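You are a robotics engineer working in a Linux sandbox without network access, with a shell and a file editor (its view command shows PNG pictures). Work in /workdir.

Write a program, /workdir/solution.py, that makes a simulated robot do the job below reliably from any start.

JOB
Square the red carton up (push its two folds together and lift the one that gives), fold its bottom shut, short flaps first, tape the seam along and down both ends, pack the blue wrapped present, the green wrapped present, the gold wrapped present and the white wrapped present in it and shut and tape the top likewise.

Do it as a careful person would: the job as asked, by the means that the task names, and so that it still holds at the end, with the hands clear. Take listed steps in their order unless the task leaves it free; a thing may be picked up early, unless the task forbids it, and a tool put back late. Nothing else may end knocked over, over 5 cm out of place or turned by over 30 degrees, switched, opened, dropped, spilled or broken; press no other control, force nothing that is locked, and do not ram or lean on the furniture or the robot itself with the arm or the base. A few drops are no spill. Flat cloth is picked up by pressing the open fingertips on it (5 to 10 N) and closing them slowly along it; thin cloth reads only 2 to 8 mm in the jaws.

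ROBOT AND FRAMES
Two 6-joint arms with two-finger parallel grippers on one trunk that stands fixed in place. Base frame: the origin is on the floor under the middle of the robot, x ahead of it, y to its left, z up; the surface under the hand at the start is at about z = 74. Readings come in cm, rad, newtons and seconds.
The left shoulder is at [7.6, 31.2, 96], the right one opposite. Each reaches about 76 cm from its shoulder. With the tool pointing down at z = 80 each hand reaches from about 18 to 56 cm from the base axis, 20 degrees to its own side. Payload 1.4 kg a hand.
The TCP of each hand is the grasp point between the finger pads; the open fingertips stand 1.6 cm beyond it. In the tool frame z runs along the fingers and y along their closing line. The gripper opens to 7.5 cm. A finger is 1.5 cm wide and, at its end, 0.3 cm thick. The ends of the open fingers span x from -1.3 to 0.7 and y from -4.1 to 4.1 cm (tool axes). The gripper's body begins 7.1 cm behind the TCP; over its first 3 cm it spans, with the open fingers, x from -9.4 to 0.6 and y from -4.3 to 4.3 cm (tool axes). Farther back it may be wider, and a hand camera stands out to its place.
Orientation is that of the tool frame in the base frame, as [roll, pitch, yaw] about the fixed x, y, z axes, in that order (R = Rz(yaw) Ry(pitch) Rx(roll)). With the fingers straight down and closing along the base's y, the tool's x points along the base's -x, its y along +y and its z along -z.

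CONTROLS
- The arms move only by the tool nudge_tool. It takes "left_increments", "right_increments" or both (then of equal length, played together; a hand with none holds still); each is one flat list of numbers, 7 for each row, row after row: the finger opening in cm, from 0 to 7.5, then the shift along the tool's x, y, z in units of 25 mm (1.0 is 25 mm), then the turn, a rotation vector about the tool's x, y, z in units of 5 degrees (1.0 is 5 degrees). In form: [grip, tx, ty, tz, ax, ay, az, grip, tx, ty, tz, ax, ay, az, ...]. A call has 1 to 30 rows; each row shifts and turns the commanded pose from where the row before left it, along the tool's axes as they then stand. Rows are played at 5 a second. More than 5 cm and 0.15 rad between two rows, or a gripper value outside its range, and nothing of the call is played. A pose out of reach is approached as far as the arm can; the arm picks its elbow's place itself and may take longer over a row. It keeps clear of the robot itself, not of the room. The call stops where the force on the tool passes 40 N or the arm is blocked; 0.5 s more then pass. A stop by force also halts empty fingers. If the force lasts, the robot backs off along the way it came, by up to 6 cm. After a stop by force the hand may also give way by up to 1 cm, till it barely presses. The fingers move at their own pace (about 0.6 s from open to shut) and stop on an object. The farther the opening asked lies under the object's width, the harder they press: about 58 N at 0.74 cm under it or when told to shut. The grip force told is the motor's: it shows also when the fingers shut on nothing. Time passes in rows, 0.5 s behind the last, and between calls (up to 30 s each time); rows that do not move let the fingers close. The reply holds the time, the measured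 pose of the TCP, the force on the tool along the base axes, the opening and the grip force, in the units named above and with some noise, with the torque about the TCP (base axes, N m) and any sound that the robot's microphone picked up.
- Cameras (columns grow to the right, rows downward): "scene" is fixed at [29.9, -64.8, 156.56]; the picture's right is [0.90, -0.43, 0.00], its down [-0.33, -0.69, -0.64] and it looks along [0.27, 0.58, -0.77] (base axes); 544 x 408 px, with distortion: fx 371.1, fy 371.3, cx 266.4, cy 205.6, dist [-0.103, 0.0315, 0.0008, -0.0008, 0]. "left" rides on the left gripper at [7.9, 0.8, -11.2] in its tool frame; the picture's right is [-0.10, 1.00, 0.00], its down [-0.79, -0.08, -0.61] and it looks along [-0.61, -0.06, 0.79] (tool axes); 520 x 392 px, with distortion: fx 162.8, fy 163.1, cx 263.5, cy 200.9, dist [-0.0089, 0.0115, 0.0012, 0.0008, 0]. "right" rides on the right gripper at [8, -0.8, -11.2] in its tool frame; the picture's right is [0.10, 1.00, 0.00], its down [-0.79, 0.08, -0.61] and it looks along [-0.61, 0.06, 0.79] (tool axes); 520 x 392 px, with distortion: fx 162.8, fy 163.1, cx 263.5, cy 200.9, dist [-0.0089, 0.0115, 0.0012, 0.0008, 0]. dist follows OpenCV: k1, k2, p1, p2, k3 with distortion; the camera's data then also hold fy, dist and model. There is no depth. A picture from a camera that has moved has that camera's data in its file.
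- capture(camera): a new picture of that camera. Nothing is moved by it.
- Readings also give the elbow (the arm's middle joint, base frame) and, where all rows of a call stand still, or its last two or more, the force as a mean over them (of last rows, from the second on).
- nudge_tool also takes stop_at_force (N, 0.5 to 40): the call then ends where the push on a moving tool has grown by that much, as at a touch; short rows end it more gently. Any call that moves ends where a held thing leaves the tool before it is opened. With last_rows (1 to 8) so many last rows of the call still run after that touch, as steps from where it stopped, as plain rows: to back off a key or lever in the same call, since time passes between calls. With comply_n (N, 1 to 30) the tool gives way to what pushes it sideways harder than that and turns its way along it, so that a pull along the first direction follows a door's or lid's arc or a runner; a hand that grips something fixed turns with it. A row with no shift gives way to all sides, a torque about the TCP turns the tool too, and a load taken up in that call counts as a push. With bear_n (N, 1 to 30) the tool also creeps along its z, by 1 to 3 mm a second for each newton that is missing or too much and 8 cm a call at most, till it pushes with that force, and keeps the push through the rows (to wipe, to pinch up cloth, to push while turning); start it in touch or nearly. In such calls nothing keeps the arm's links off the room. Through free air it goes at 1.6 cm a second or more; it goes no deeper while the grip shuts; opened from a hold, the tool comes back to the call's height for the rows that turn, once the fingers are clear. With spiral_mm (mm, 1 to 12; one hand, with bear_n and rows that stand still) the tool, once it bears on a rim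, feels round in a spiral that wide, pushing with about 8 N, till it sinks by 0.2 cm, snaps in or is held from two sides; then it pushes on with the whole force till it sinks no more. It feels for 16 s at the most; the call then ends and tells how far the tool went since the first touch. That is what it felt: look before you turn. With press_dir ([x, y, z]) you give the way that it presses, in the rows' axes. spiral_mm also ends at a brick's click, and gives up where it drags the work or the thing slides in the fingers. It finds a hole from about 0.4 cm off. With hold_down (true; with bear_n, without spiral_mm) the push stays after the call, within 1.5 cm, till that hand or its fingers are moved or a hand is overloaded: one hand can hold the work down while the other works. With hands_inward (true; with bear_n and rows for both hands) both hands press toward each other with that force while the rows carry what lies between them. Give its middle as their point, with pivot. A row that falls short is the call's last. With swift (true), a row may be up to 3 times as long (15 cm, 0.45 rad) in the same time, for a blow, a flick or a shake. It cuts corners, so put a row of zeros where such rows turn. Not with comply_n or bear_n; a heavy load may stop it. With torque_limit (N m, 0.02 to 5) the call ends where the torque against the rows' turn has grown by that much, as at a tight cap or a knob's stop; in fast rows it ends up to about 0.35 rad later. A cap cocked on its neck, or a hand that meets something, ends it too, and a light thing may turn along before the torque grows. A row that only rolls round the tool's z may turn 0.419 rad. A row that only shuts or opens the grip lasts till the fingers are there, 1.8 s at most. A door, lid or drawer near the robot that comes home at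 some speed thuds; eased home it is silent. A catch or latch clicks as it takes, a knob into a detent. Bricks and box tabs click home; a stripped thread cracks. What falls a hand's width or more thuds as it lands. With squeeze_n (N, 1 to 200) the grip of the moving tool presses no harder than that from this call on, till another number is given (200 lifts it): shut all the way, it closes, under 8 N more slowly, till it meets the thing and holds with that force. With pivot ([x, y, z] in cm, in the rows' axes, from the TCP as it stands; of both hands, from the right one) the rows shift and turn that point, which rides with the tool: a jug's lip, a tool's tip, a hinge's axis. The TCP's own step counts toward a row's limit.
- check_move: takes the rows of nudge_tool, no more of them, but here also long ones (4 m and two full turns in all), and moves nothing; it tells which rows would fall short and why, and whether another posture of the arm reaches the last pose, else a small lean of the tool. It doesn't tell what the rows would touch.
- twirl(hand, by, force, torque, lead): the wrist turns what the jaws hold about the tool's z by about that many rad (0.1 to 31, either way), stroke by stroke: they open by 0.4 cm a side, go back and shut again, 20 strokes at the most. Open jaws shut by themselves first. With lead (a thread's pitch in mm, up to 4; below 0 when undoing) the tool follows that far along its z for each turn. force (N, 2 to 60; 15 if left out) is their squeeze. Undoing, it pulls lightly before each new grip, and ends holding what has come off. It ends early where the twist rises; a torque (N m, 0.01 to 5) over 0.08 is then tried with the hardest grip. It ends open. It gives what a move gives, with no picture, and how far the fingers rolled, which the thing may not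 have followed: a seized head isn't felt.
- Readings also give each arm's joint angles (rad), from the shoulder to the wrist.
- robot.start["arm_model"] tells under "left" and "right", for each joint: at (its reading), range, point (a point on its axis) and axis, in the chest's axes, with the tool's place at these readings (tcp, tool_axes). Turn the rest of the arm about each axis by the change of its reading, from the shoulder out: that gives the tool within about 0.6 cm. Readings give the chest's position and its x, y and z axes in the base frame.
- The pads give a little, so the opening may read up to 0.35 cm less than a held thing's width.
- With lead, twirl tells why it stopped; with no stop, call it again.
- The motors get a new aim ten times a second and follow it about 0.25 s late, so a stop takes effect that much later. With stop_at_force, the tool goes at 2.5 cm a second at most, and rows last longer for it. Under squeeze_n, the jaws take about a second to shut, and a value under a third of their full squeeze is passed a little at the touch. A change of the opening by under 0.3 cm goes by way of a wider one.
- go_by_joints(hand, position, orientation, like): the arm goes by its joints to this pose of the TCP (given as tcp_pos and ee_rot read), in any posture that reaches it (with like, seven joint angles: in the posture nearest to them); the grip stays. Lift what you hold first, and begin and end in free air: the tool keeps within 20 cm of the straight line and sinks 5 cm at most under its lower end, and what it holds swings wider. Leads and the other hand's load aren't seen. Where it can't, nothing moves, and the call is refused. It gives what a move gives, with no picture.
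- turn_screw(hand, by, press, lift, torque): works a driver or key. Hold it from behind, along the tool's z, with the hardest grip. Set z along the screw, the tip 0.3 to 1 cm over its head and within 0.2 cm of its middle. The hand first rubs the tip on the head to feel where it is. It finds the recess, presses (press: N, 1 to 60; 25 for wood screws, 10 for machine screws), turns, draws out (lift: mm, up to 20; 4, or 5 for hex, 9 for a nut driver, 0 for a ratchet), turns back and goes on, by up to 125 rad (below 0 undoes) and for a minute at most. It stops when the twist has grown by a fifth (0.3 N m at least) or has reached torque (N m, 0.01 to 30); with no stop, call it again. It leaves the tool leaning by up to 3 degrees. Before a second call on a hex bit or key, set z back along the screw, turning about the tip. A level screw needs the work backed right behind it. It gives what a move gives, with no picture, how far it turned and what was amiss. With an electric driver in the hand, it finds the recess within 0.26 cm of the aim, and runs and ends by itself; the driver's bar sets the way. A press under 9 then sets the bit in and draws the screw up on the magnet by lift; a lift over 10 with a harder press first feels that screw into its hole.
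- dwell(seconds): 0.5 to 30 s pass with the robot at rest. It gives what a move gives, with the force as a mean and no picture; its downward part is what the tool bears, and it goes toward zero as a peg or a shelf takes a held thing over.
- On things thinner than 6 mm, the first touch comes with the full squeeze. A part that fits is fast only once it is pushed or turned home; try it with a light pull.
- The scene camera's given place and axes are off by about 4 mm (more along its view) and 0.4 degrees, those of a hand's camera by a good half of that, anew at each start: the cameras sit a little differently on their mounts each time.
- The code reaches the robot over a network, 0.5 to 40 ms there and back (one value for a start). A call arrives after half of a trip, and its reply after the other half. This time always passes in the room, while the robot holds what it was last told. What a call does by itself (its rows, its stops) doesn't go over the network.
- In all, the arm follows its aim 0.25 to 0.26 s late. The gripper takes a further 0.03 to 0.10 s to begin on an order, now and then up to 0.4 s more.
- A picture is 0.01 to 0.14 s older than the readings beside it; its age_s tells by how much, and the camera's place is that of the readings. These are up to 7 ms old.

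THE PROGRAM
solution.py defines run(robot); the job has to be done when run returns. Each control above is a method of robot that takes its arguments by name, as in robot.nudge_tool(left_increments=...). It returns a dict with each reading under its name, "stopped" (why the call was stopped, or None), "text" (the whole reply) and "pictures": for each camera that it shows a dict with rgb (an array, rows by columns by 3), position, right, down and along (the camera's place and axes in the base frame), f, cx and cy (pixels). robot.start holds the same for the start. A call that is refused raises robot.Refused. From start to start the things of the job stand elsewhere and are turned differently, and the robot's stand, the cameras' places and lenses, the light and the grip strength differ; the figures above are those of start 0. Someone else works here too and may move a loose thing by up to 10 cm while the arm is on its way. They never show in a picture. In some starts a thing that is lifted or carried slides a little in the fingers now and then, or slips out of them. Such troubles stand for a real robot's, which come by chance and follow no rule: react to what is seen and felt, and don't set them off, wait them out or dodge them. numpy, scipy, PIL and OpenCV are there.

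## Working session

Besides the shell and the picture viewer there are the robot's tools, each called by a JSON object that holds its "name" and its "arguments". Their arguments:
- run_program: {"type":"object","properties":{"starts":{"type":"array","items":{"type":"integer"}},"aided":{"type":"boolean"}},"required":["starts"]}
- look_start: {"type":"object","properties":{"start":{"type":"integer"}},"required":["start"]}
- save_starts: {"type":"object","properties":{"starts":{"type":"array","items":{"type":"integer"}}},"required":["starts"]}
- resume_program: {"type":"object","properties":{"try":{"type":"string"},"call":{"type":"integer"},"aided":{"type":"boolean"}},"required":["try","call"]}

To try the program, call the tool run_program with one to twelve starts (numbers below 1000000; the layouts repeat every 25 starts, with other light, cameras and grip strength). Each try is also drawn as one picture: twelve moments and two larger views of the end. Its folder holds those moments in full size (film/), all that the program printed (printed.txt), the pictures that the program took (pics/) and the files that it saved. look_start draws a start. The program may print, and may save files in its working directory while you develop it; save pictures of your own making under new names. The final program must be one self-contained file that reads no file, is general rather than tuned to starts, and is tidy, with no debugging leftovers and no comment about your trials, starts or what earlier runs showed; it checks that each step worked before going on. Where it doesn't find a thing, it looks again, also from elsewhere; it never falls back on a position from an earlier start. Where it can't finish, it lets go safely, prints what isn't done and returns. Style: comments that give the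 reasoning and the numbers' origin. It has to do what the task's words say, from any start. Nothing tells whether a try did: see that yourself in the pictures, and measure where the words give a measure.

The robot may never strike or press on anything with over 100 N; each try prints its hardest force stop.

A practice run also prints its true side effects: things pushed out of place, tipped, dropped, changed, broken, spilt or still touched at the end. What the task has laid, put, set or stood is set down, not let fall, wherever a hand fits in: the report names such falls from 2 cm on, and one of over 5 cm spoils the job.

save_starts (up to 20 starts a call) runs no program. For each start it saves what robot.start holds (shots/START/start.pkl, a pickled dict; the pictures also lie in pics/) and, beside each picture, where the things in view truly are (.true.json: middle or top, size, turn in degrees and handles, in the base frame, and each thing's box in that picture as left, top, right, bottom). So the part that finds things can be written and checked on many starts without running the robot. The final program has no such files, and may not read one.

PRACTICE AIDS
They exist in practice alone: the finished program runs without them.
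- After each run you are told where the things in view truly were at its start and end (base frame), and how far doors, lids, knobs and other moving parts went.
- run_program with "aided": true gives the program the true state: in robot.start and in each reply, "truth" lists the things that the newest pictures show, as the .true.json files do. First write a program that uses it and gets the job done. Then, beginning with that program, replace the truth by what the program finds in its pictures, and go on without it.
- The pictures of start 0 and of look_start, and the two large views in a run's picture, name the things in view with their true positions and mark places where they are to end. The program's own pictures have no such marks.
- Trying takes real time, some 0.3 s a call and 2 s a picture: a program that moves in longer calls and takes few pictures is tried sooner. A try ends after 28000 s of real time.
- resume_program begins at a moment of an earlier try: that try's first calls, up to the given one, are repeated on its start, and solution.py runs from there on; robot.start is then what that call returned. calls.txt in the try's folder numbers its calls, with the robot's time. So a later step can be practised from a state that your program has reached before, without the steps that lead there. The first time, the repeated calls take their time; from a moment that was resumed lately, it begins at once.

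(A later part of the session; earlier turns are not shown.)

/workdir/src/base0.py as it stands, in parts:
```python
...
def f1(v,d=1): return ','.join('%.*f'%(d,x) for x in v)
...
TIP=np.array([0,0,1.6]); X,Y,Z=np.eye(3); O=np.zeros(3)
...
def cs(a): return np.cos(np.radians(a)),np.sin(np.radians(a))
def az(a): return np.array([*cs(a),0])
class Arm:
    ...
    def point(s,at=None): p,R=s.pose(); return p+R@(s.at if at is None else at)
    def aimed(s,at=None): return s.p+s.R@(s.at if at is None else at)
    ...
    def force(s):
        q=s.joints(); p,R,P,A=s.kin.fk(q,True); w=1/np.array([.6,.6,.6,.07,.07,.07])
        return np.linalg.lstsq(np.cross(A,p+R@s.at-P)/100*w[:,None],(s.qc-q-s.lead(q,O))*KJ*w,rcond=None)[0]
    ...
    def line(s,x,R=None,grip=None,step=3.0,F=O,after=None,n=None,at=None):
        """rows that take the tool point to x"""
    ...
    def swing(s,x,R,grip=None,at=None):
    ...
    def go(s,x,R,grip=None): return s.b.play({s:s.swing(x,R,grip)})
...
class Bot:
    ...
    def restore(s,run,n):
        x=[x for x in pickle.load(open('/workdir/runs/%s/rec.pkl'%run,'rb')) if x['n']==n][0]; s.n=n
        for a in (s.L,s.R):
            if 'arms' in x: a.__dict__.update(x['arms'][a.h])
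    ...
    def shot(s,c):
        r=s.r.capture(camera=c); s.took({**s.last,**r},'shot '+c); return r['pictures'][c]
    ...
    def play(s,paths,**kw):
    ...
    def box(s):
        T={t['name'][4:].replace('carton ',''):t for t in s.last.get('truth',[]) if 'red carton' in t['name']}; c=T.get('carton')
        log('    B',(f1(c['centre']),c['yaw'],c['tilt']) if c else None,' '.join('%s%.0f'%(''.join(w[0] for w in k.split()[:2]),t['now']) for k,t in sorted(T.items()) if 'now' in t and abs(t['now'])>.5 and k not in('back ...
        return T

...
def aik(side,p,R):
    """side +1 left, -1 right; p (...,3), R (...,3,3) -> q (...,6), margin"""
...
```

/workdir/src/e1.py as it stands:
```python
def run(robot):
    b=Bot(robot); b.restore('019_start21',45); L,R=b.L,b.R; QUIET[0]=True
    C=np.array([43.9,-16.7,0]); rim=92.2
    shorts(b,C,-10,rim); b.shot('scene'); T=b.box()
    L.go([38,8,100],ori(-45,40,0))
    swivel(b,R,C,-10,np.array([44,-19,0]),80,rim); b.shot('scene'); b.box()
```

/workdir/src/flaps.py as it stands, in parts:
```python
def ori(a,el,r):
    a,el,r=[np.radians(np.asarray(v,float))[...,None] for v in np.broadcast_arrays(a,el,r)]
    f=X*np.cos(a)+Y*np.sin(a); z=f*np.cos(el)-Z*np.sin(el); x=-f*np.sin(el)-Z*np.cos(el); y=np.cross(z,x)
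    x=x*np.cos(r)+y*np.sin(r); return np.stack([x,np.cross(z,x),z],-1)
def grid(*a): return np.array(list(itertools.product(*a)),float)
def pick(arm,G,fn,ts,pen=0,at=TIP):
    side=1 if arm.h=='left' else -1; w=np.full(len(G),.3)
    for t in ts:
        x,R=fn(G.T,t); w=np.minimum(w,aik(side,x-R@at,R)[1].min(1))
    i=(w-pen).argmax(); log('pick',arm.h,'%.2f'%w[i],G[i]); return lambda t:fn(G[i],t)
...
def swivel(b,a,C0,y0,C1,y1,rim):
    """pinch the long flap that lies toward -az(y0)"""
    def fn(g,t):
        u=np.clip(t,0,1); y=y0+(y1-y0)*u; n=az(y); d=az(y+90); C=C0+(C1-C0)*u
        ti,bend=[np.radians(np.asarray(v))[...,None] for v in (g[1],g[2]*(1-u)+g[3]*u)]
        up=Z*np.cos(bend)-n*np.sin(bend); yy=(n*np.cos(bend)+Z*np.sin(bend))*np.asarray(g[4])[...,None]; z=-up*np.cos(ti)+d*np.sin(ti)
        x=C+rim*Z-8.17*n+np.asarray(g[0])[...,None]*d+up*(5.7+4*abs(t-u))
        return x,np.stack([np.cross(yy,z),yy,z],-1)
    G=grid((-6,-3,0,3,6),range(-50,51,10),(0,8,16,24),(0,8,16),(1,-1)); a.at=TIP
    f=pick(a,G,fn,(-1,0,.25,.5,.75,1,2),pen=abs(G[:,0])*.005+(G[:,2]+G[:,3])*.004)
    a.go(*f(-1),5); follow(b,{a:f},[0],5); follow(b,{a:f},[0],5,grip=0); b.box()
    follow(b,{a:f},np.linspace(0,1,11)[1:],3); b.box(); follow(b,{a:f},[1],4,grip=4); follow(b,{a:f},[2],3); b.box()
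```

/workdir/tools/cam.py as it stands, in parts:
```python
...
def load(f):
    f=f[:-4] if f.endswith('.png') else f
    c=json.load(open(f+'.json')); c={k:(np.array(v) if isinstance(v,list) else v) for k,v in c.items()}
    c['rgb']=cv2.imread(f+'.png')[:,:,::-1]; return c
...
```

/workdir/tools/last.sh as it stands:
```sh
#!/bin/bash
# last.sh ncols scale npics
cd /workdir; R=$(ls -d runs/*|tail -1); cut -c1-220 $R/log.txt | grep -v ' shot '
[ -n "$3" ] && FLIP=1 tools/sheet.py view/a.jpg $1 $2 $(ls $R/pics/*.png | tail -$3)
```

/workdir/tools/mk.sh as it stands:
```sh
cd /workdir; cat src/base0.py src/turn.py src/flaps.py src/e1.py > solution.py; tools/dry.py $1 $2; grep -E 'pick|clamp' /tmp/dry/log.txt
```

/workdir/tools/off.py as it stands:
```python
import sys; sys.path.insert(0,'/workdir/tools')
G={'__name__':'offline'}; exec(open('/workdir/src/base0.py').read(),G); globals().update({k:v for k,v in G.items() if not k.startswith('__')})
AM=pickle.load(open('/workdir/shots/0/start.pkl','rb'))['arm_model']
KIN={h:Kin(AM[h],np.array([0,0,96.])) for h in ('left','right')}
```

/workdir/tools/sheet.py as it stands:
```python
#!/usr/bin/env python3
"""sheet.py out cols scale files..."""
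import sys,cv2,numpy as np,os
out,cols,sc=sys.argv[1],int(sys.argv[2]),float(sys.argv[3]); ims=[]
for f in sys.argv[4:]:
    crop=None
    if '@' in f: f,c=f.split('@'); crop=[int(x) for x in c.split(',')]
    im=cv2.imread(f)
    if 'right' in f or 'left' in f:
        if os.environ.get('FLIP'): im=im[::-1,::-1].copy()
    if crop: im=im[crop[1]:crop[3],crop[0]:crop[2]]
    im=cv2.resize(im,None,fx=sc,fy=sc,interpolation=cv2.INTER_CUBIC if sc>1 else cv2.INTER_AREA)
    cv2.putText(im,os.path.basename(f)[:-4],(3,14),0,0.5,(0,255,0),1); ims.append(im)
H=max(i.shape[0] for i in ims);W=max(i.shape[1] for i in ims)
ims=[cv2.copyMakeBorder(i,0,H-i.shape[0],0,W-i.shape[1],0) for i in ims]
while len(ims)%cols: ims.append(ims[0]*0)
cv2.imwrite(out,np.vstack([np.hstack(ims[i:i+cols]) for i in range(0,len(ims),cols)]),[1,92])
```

```bash
cd /workdir; cat > /tmp/reach.py <<'E'
import sys; sys.path.insert(0,'/workdir/tools')
from off import *
exec(open('/workdir/src/flaps.py').read())
def ev(side,C0,y0,C1,y1,rim):
    def fn(g,t):
        u=np.clip(t,0,1); y=y0+(y1-y0)*u; n=az(y); d=az(y+90); C=C0+(C1-C0)*u
        ti,bend=[np.radians(np.asarray(v))[...,None] for v in (g[1],g[2]*(1-u)+g[3]*u)]
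        up=Z*np.cos(bend)-n*np.sin(bend); yy=(n*np.cos(bend)+Z*np.sin(bend))*np.asarray(g[4])[...,None]; z=-up*np.cos(ti)+d*np.sin(ti)
        x=C+rim*Z-8.17*n+np.asarray(g[0])[...,None]*d+up*(6.2+3*abs(t-u))
        return x,np.stack([np.cross(yy,z),yy,z],-1)
    G=grid((-9,-6,-3,0,3,6,9),range(-50,51,10),range(-24,33,8),range(-24,33,8),(1,-1)); w=np.full(len(G),.5)
    for t in (-1,0,.25,.5,.75,1,2):
        x,R=fn(G.T,t); w=np.minimum(w,aik(side,x-R@TIP,R)[1].min(1))
    out=''
    for lim in (8,16,32):
        ww=np.where(abs(G[:,2:4]).max(1)<=lim,w,-9); i=ww.argmax(); out+=' %5.2f %s'%(ww[i],G[i].astype(int))
    return out
C0=np.array([44,-17,0.]); C1=np.array([44,-19,0.])
for rim in (92.2,84.5):
 for side in (1,-1):
  for y0,y1 in ((0,75),(180,255),(-20,-100),(160,80)): print(rim,side,y0,y1,ev(side,C0,y0,C1,y1,rim))
E
python3 /tmp/reach.py
```

```text
92.2 1 0 75  -0.02 [  9 -50  -8  -8   1]  0.32 [  9 -50 -16 -16   1]  0.50 [  6 -50  -8 -24   1]
92.2 1 180 255   0.04 [-9 50 -8 -8 -1]  0.39 [ -9  50 -16  -8  -1]  0.50 [ -9  50 -24  -8  -1]
92.2 1 -20 -100  -0.63 [ 9 20  8  8  1] -0.41 [-3 10 16 16 -1] -0.25 [ -9 -10  16  32  -1]
92.2 1 160 80  -1.73 [ 9 10 -8 -8  1] -1.36 [ -3   0 -16 -16  -1] -1.00 [ -3 -20 -24 -24   1]
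92.2 -1 0 75   0.09 [ -3 -10   8   8   1]  0.21 [ -9 -20  16   8   1]  0.21 [ -6 -10  16  32   1]
92.2 -1 180 255  -0.18 [ 9 20 -8 -8 -1]  0.14 [  0  10 -16 -16  -1]  0.32 [  9  20 -24 -24  -1]
92.2 -1 -20 -100   0.50 [-9 50  8 -8 -1]  0.50 [ -9  30  16 -16  -1]  0.50 [ -9  30  16 -24  -1]
92.2 -1 160 80   0.50 [ -9 -50  -8  -8   1]  0.50 [ -9 -50 -16 -16   1]  0.50 [ -9 -50 -24 -24   1]
84.5 1 0 75   0.32 [  9 -50  -8  -8   1]  0.50 [  6 -50 -16 -16   1]  0.50 [  3 -50  -8 -24   1]
84.5 1 180 255   0.39 [-9 50 -8 -8 -1]  0.50 [ -9  50 -16 -16  -1]  0.50 [ -9  30 -24   0  -1]
84.5 1 -20 -100  -0.34 [-3 10  8  8 -1] -0.23 [-6  0 16 16 -1] -0.14 [ -6 -10   8  32  -1]
84.5 1 160 80  -1.44 [ 9 10 -8 -8  1] -1.04 [ -3   0 -16 -16  -1] -0.69 [ -3 -20 -24 -24   1]
84.5 -1 0 75   0.30 [ -9 -10   8   8   1]  0.37 [ -9 -10   8  16   1]  0.38 [ -9 -10   8  24   1]
84.5 -1 180 255   0.23 [ 3 10 -8 -8 -1]  0.34 [  6  10 -16 -16  -1]  0.39 [  9  10 -24 -24  -1]
84.5 -1 -20 -100   0.50 [-9 10  8 -8 -1]  0.50 [ -9  10   8 -16  -1]  0.50 [ -9  10   8 -24  -1]
84.5 -1 160 80   0.50 [ -9 -50  -8  -8   1]  0.50 [ -9 -50 -16 -16   1]  0.50 [ -9 -50 -24 -24   1]
```

```bash
cd /workdir; sed -i 's/(0,8,16,24),(0,8,16),(1,-1))/range(-16,17,8),range(-16,17,8),(1,-1))/; s/pen=abs(G\[:,0\])\*.005+(G\[:,2\]+G\[:,3\])\*.004/pen=abs(G[:,0])*.005+abs(G[:,2:4]).sum(1)*.004/; s/5.7+4\*abs/5.9+3.5*abs/' src/flaps.py; sed -i 's/0\]),80,rim/0]),-100,rim/' src/e1.py; sh tools/mk.sh 019_start21 45
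```

```text
dry ok
pick left 0.30 [ 0. 16. 20. 52.]
pick right 0.30 [16.  0. 20. 52.]
pick right 0.30 [ 0. 40.  0.  0. -1.]
```

{"name": "resume_program", "arguments": {"try": "019_start21", "call": 45, "aided": true}}

```text
start 21: the program ran to its end; ended at 114 s after 17 calls; force stops 0; side effects: none; picture: runs/020_start21/film.png
truly, at the start (base frame, cm): red carton middle [41.6, -10.3, 74.2], turned -83.0 degrees; wrapped present middle [34.5, 11.7, 75.9], turned 43.0 degrees; red carton inside top [37.2, -10.9, 82.3], turned -83.0 degrees; wrapped present middle [40.6, 25.3, 76.0], turned 15.0 degrees; wrapped present middle [54.5, 6.0, 75.7], turned -2.0 degrees; wrapped present middle [54.7, 18.6, 76.0], turned 50.0 degrees; red carton left bottom flap middle [32.5, -8.4, 74.8], turned to 0.0 degrees (shut 90.0, open 0.0); red carton front bottom flap middle [32.5, -11.5, 74.2], turned to 0.0 degrees (shut 90.0, open 0.0); red carton left wall middle [41.2, -7.3, 74.8], turned to 2.0 degrees (shut 90.0, open 0.0); red carton back bottom flap middle [34.5, -27.3, 75.1], turned to 0.0 degrees (shut 90.0, open 0.0); red carton back wall middle [43.6, -26.2, 75.1], turned to 178.0 degrees (shut 90.0, open 0.0); red carton left top flap middle [49.9, -6.3, 74.8], turned to 0.0 degrees (shut 90.0, open 0.0); red carton front top flap middle [50.6, -9.2, 74.2], turned to 0.0 degrees (shut 90.0, open 0.0); red carton back top flap middle [52.6, -25.1, 75.1], turned to 0.0 degrees (shut 90.0, open 0.0)
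truly, at the end (base frame, cm): red carton middle [46.1, -9.9, 87.1], turned 170.0 degrees; wrapped present middle [34.8, 13.7, 75.9], turned 39.0 degrees; red carton inside top [44.7, -18.0, 91.6], turned 170.0 degrees; wrapped present middle [40.6, 25.3, 76.0], turned 15.0 degrees; wrapped present middle [55.2, 9.7, 75.7], turned -16.0 degrees; wrapped present middle [54.7, 18.6, 76.0], turned 50.0 degrees; red carton front bottom flap middle [46.1, -10.0, 96.3], turned to 1.5 degrees (shut 90.0, open 0.0); red carton right bottom flap middle [36.6, -16.7, 94.3], turned to 53.0 degrees (shut 90.0, open 0.0); red carton left bottom flap middle [52.8, -19.3, 94.9], turned to 41.6 degrees (shut 90.0, open 0.0); red carton back bottom flap middle [42.8, -26.0, 96.3], turned to -1.4 degrees (shut 90.0, open 0.0); red carton right wall middle [33.4, -16.0, 87.1], turned to 88.0 degrees (shut 90.0, open 0.0); red carton left wall middle [55.5, -19.8, 87.1], turned to 88.0 degrees (shut 90.0, open 0.0); red carton back wall middle [42.8, -25.9, 87.1], turned to 92.0 degrees (shut 90.0, open 0.0); red carton front top flap middle [46.1, -10.0, 78.0], turned to 1.2 degrees (shut 90.0, open 0.0); red carton right top flap middle [33.4, -16.0, 78.4], turned to -0.0 degrees (shut 90.0, open 0.0); red carton left top flap middle [55.4, -19.8, 78.4], turned to 1.2 degrees (shut 90.0, open 0.0)
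truly, parts that move: red carton left bottom flap turns from 90 (shut) to 0 (open) degrees: 0 at the start, 0 to 82.9 on the way, 41.6 at the end; red carton front bottom flap turns from 90 (shut) to 0 (open) degrees: 0 at the start, -0.9 to 1.7 on the way, 1.5 at the end; red carton left wall turns from 90 (shut) to 0 (open) degrees: 2 at the start, 2 to 89.5 on the way, 88 at the end; red carton back bottom flap turns from 90 (shut) to 0 (open) degrees: 0 at the start, -1.5 to 0 on the way, -1.4 at the end; red carton back wall turns from 90 (shut) to 0 (open) degrees: 178 at the start, 90.5 to 178 on the way, 92 at the end; red carton left top flap turns from 90 (shut) to 0 (open) degrees: 0 at the start, 0 to 1.3 on the way, 1.2 at the end; red carton front top flap turns from 90 (shut) to 0 (open) degrees: 0 at the start, 0 to 1.5 on the way, 1.2 at the end; red carton back top flap turns from 90 (shut) to 0 (open) degrees: 0 at the start, -0.4 to 4.9 on the way, 1.4 at the end
```

```bash
cd /workdir; tools/last.sh 3 1 3 | cut -c1-150; cat $(ls -d runs/*|tail -1)/printed.txt | tail -2
```

```text
pick left 0.30 [ 0. 16. 20. 52.]
pick right 0.30 [16.  0. 20. 52.]
    B ('36.7,-14.8,87.1', -103.0, 90) bt2 fb1 lb21 lt1 lw87 rb27 rw87
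    B ('37.1,-15.2,87.1', -104.0, 90) bt3 fb1 lb52 lt1 lw90 rb68 rw90
    B ('36.2,-15.2,87.1', -102.0, 90) bt1 lb25 lt1 lw85 rb32 rw85
    B ('36.9,-15.7,87.1', -103.0, 90) bb-2 bt5 lb83 lt1 lw88 rb105 rw88
    B ('36.5,-15.7,87.1', -103.0, 90) bb-2 bt1 fb-1 lb46 lt1 lw86 rb53 rw86
    B ('36.5,-15.7,87.1', -102.0, 90) bb-2 bt1 fb-1 lb42 lt1 lw86 rb53 rw86
    B ('36.5,-15.7,87.1', -102.0, 90) bb-2 bt1 fb-1 lb42 lt1 lw86 rb53 rw86
pick right 0.30 [ 0. 40.  0.  0. -1.]
    B ('35.7,-14.7,87.2', -102.0, 90) bb-2 ft1 lb42 lt1 lw87 rb53 rw87
    B ('46.1,-10.1,87.6', 170.0, 91) bb-2 fb2 ft1 lb42 lt1 lw88 rb53 rw88
    B ('46.1,-9.9,87.1', 170.0, 90) bb-1 fb2 ft1 lb42 lt1 lw88 rb53 rw88
    B ('46.1,-9.9,87.1', 170.0, 90) bb-1 fb2 ft1 lb42 lt1 lw88 rb53 rw88
```

View /workdir/view/a.jpg

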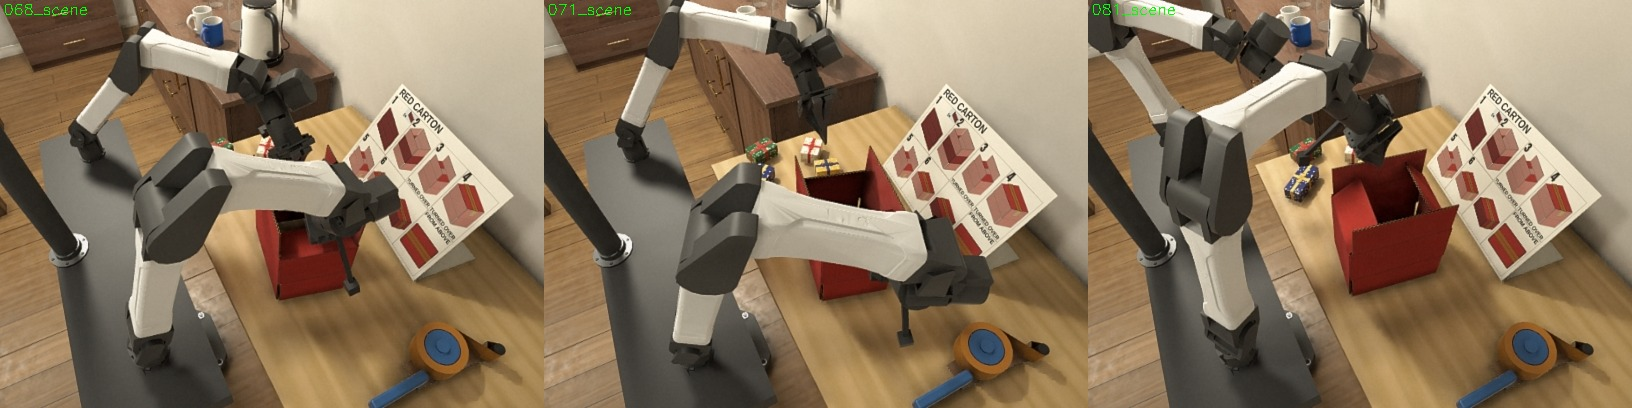

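```bash
cd /workdir; cat > tools/rec.py <<'E'
#!/usr/bin/env python3
"""rec.py run from to : tool point, error and force of each call"""
import sys,glob; sys.path.insert(0,'/workdir/tools')
from off import *
run=glob.glob('/workdir/runs/%s*'%sys.argv[1])[0]
class B: pass
for x in pickle.load(open(run+'/rec.pkl','rb')):
    if int(sys.argv[2])<=x['n']<=int(sys.argv[3]) and not x['what'].startswith('shot'):
        b=B(); b.last=x; s=str(x['n'])
        for h in ('left','right'):
            a=Arm(b,h,KIN[h]); a.__dict__.update(x['arms'][h]); s+=' | %s e %s F %s'%(f1(a.point()),f1(a.point()-a.aimed()),f1(a.force()))
        print(s)
E
chmod +x tools/rec.py; tools/rec.py 020 46 54; python3 - <<'E'
import pickle
for x in pickle.load(open('/workdir/runs/020_start21/rec.pkl','rb')):
    if x['n'] in(48,50): print([ (t['name'][11:],t['centre'],t.get('pivot'),t['now']) for t in x['truth'] if 'bottom flap' in t['name']])
E
tools/sheet.py view/a.jpg 2 3 runs/020_start21/pics/068_scene.png@200,90,420,330 runs/020_start21/pics/081_scene.png@200,90,420,330
```

```text
46 | 47.9,-2.5,95.5 e -0.0,-0.0,-0.5 F -0.1,1.0,0.4 | 42.9,-31.4,95.5 e 0.1,0.1,-0.5 F -1.0,-1.4,1.4
47 | 47.9,-7.7,96.3 e 1.1,1.6,0.3 F -0.3,-4.4,-2.1 | 44.4,-25.5,96.5 e 0.3,-0.8,0.5 F 0.3,2.7,-2.7
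48 | 47.9,-10.0,94.8 e 1.5,0.9,2.3 F -0.1,-4.0,-4.8 | 45.0,-23.2,93.9 e 0.7,-0.2,1.4 F 0.5,1.8,-4.8
49 | 47.0,-8.2,96.4 e 0.0,-0.0,-0.4 F -0.3,1.0,0.7 | 43.8,-25.8,96.4 e 0.0,-0.0,-0.3 F -0.7,-0.8,1.0
50 | 47.3,-11.1,92.8 e 0.7,-1.3,3.5 F 0.6,-0.5,-5.8 | 44.8,-23.2,90.6 e 0.7,0.8,1.3 F -0.4,-0.9,-3.5
52 | 46.9,-9.8,95.4 e 0.2,-0.3,-0.3 F -0.7,1.4,0.9 | 44.1,-24.4,95.4 e -0.0,-0.0,-0.2 F -0.8,-0.9,1.1
53 | 48.1,-1.7,97.3 e 0.0,-0.0,-0.4 F -0.7,1.0,0.8 | 42.6,-32.0,97.5 e -0.1,0.3,-0.2 F -0.9,-1.1,1.5
[('left bottom flap', [46.9, -9.5, 94.3], [47.7, -6.4, 91.8], 52.0), ('right bottom flap', [43.2, -24.5, 93.4], [42.3, -28.1, 91.8], 67.6), ('back bottom flap', [52.9, -19.3, 96.3], [52.9, -19.3, 92.2], -0.1), ('front bottom flap', [37.1, -15.3, 96.3], [37.1, -15.2, 92.2], 1.0)]
[('right bottom flap', [43.3, -24.9, 90.8], [42.3, -28.7, 91.8], 104.9), ('left bottom flap', [46.2, -10.8, 92.3], [47.3, -6.9, 91.8], 82.9), ('back bottom flap', [52.8, -20.0, 96.3], [52.7, -20.0, 92.2], -1.5), ('front bottom flap', [36.9, -15.7, 96.3], [36.9, -15.7, 92.2], -0.3)]
```

View /workdir/view/a.jpg

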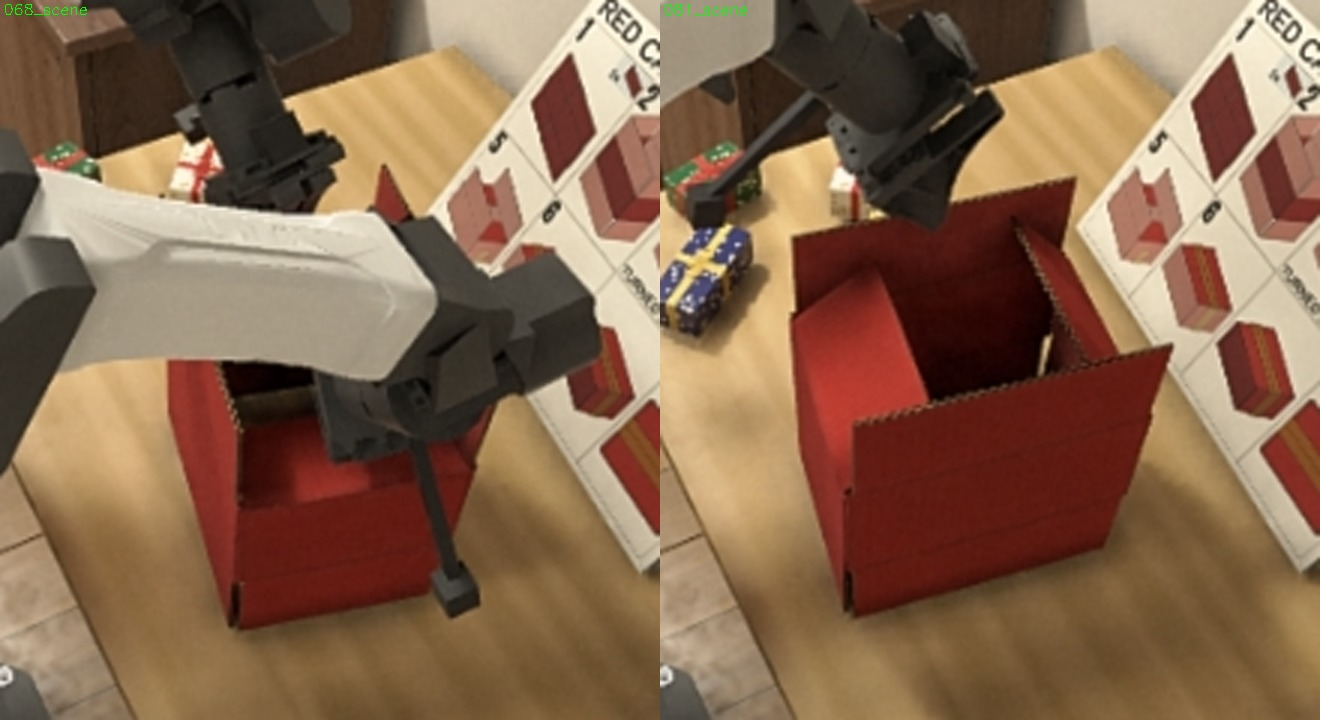

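```bash
cd /workdir; cat >> src/flaps.py <<'E'
def longs(b,C,yaw,rim):
    fns={}
    for a,side in((b.L,1),(b.R,-1)):
        def fn(g,ang,side=side):
            n=az(yaw-side*90); s,c=cs(ang)[::-1]; u=np.clip(ang/90,0,1); r=6
            x=C+rim*Z-8*n+r*(s*n+c*Z)+.6*(s*Z-c*n)
            return x,ori(yaw-side*(90-g[0]),g[1]*(1-u)+g[2]*u,0)
        G=grid(range(0,50,8),range(0,40,10),(30,36)); a.at=TIP
        fns[a]=pick(a,G,fn,(-35,0,45,90),pen=G[:,0]*.002)
    b.play({a:a.swing(*f(-35),0) for a,f in fns.items()})
    for ts in((-15,0,10),(20,30),(40,50),(60,70),(80,90)):
        paths={}
        for (a,f),side in zip(fns.items(),(1,-1)):
            path=None
            for t in ts:
                n=az(yaw-side*90); c,s=cs(t); path=a.line(*f(t),F=(c*n-s*Z)*np.interp(t,[0,30,90],[0,4,7]),after=path,n=3)
            paths[a]=path
        b.play(paths); b.box()
    return fns
E
cat > src/e1.py <<'E'
def run(robot):
    b=Bot(robot); b.restore('020_start21',62); L,R=b.L,b.R; QUIET[0]=True
    C=np.array([44.45,-17.9,0]); rim=92.2
    R.go([38,-36,104],ori(45,20,0)); QUIET[0]=False
    longs(b,C,-10,rim); b.shot('scene'); b.box()
E
sh tools/mk.sh 020_start21 62
```

```text
dry ok
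pick left 0.30 [ 0. 20. 30.]
pick right 0.30 [16. 20. 30.]
```

{"name": "resume_program", "arguments": {"try": "020_start21", "call": 62, "aided": true}}

```text
start 21: the program ran to its end; ended at 129 s after 8 calls; force stops 1, the hardest at 40 N; side effects: gift carton is still touched; gift carton back bottom is still touched; picture: runs/021_start21/film.png
truly, at the start (base frame, cm): red carton middle [41.6, -10.3, 74.2], turned -83.0 degrees; wrapped present middle [34.5, 11.7, 75.9], turned 43.0 degrees; red carton inside top [37.2, -10.9, 82.3], turned -83.0 degrees; wrapped present middle [40.6, 25.3, 76.0], turned 15.0 degrees; wrapped present middle [54.5, 6.0, 75.7], turned -2.0 degrees; wrapped present middle [54.7, 18.6, 76.0], turned 50.0 degrees; red carton left bottom flap middle [32.5, -8.4, 74.8], turned to 0.0 degrees (shut 90.0, open 0.0); red carton front bottom flap middle [32.5, -11.5, 74.2], turned to 0.0 degrees (shut 90.0, open 0.0); red carton left wall middle [41.2, -7.3, 74.8], turned to 2.0 degrees (shut 90.0, open 0.0); red carton back bottom flap middle [34.5, -27.3, 75.1], turned to 0.0 degrees (shut 90.0, open 0.0); red carton back wall middle [43.6, -26.2, 75.1], turned to 178.0 degrees (shut 90.0, open 0.0); red carton left top flap middle [49.9, -6.3, 74.8], turned to 0.0 degrees (shut 90.0, open 0.0); red carton front top flap middle [50.6, -9.2, 74.2], turned to 0.0 degrees (shut 90.0, open 0.0); red carton back top flap middle [52.6, -25.1, 75.1], turned to 0.0 degrees (shut 90.0, open 0.0)
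truly, at the end (base frame, cm): red carton middle [49.3, -10.2, 87.1], turned 166.0 degrees; wrapped present middle [34.8, 13.7, 75.9], turned 39.0 degrees; wrapped present middle [40.6, 25.3, 76.0], turned 15.0 degrees; wrapped present middle [54.7, 18.6, 76.0], turned 50.0 degrees; red carton back bottom flap middle [45.2, -26.0, 96.3], turned to 1.2 degrees (shut 90.0, open 0.0); red carton front bottom flap middle [49.2, -10.3, 96.3], turned to 1.3 degrees (shut 90.0, open 0.0); red carton back wall middle [45.2, -26.0, 87.1], turned to 90.6 degrees (shut 90.0, open 0.0); red carton left bottom flap middle [55.5, -20.1, 94.9], turned to 41.5 degrees (shut 90.0, open 0.0); red carton right bottom flap middle [39.5, -16.2, 94.3], turned to 52.7 degrees (shut 90.0, open 0.0); red carton front top flap middle [49.3, -10.2, 78.0], turned to 1.0 degrees (shut 90.0, open 0.0); red carton back top flap middle [45.2, -26.0, 78.0], turned to 0.2 degrees (shut 90.0, open 0.0); red carton left wall middle [58.1, -20.8, 87.1], turned to 89.4 degrees (shut 90.0, open 0.0); red carton right wall middle [36.4, -15.5, 87.1], turned to 89.4 degrees (shut 90.0, open 0.0); red carton left top flap middle [58.0, -20.8, 78.4], turned to 1.2 degrees (shut 90.0, open 0.0); red carton right top flap middle [36.4, -15.4, 78.4], turned to -0.0 degrees (shut 90.0, open 0.0); carton leaflet middle [78.5, -18.0, 87.3], turned -98.0 degrees
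truly, parts that move: red carton left bottom flap turns from 90 (shut) to 0 (open) degrees: 0 at the start, 0 to 82.9 on the way, 41.5 at the end; red carton front bottom flap turns from 90 (shut) to 0 (open) degrees: 0 at the start, -0.9 to 3 on the way, 1.3 at the end; red carton left wall turns from 90 (shut) to 0 (open) degrees: 2 at the start, 2 to 89.6 on the way, 89.4 at the end; red carton back bottom flap turns from 90 (shut) to 0 (open) degrees: 0 at the start, -1.5 to 3.6 on the way, 1.2 at the end; red carton back wall turns from 90 (shut) to 0 (open) degrees: 178 at the start, 90.4 to 178 on the way, 90.6 at the end; red carton left top flap turns from 90 (shut) to 0 (open) degrees: 0 at the start, 0 to 1.2 on the way, 1.2 at the end; red carton front top flap turns from 90 (shut) to 0 (open) degrees: 0 at the start, -0.4 to 2.6 on the way, 1 at the end; red carton back top flap turns from 90 (shut) to 0 (open) degrees: 0 at the start, -0.6 to 4.9 on the way, 0.2 at the end
```

```bash
cd /workdir; tools/last.sh 1 1.5 1 | cut -c1-150; cat $(ls -d runs/*|tail -1)/printed.txt | tail -2
```

```text
pick left 0.30 [ 0. 20. 30.]
pick right 0.30 [16. 20. 30.]
64 l 46.4,-6.3,96.9 e -0.1,-0.1,0.1 -0,-0,-0 F -0.2,0.5,0.1 g0.0
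64 r 42.0,-29.7,96.6 e -0.4,-0.0,-0.2 0,0,-0 F 0.4,0.4,-0.2 g0.0
65 l 46.1,-9.8,97.9 e 0.3,0.7,-0.4 1,0,1 F -0.8,-2.3,-0.6 g0.0
65 r 43.2,-25.7,98.1 e 0.0,-0.4,-0.1 -0,-1,-0 F 0.5,2.0,-1.0 g0.0
    B ('46.9,-9.9,87.7', 166.0, 92) bb4 bt1 fb3 ft2 lb42 lt1 lw90 rb53 rw90
66 l 47.0,-9.8,97.3 e 1.6,2.6,-0.4 2,1,4 F -1.0,-11.1,-4.3 g0.0
66 r 44.2,-25.4,98.1 e 0.7,-2.0,0.4 -2,-2,-3 F 4.3,10.7,-6.5 g0.0
    B ('48.0,-10.1,87.1', 165.0, 90) bb4 bt1 fb3 ft2 lb42 lt1 lw90 rb53 rw90
67 l 48.1,-9.9,97.2 e 3.0,4.3,0.6 3,0,7 F -0.6,-16.8,-9.3 g0.0
67 r 45.7,-25.4,97.9 e 1.9,-3.7,1.4 -4,-5,-6 F 6.9,15.1,-12.0 g0.0
    B ('49.2,-10.1,87.1', 166.0, 90) bb4 fb3 ft3 lb42 lt1 lw90 rb53 rw90
68 l 48.8,-10.0,95.6 e 3.9,5.4,0.8 5,-0,9 F -0.2,-18.4,-12.5 g0.0
68 r 46.3,-25.7,95.2 e 2.3,-5.3,0.4 -8,-4,-9 F 6.0,15.7,-12.4 g0.0
    B ('49.3,-10.1,87.1', 166.0, 90) bb4 bt-1 fb3 ft3 lb42 lt1 lw90 rb53 rw90
   !! 69 ['stopped in row 6 (left hand): the force on the tool passed its limit at 40 N (the readings are from after the stop); the commanded pose is 
69 l 50.0,-9.5,91.3 e 0.0,0.0,0.0 0,0,0 F 0.0,0.0,0.0 g0.0
69 r 47.0,-26.9,92.1 e 0.0,0.0,0.0 0,0,0 F 0.0,0.0,0.0 g0.0
    B ('49.3,-10.1,87.1', 166.0, 90) bb1 fb1 ft1 lb42 lt1 lw89 rb53 rw89
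    B ('49.3,-10.2,87.1', 166.0, 90) bb1 fb1 ft1 lb42 lt1 lw89 rb53 rw89
```

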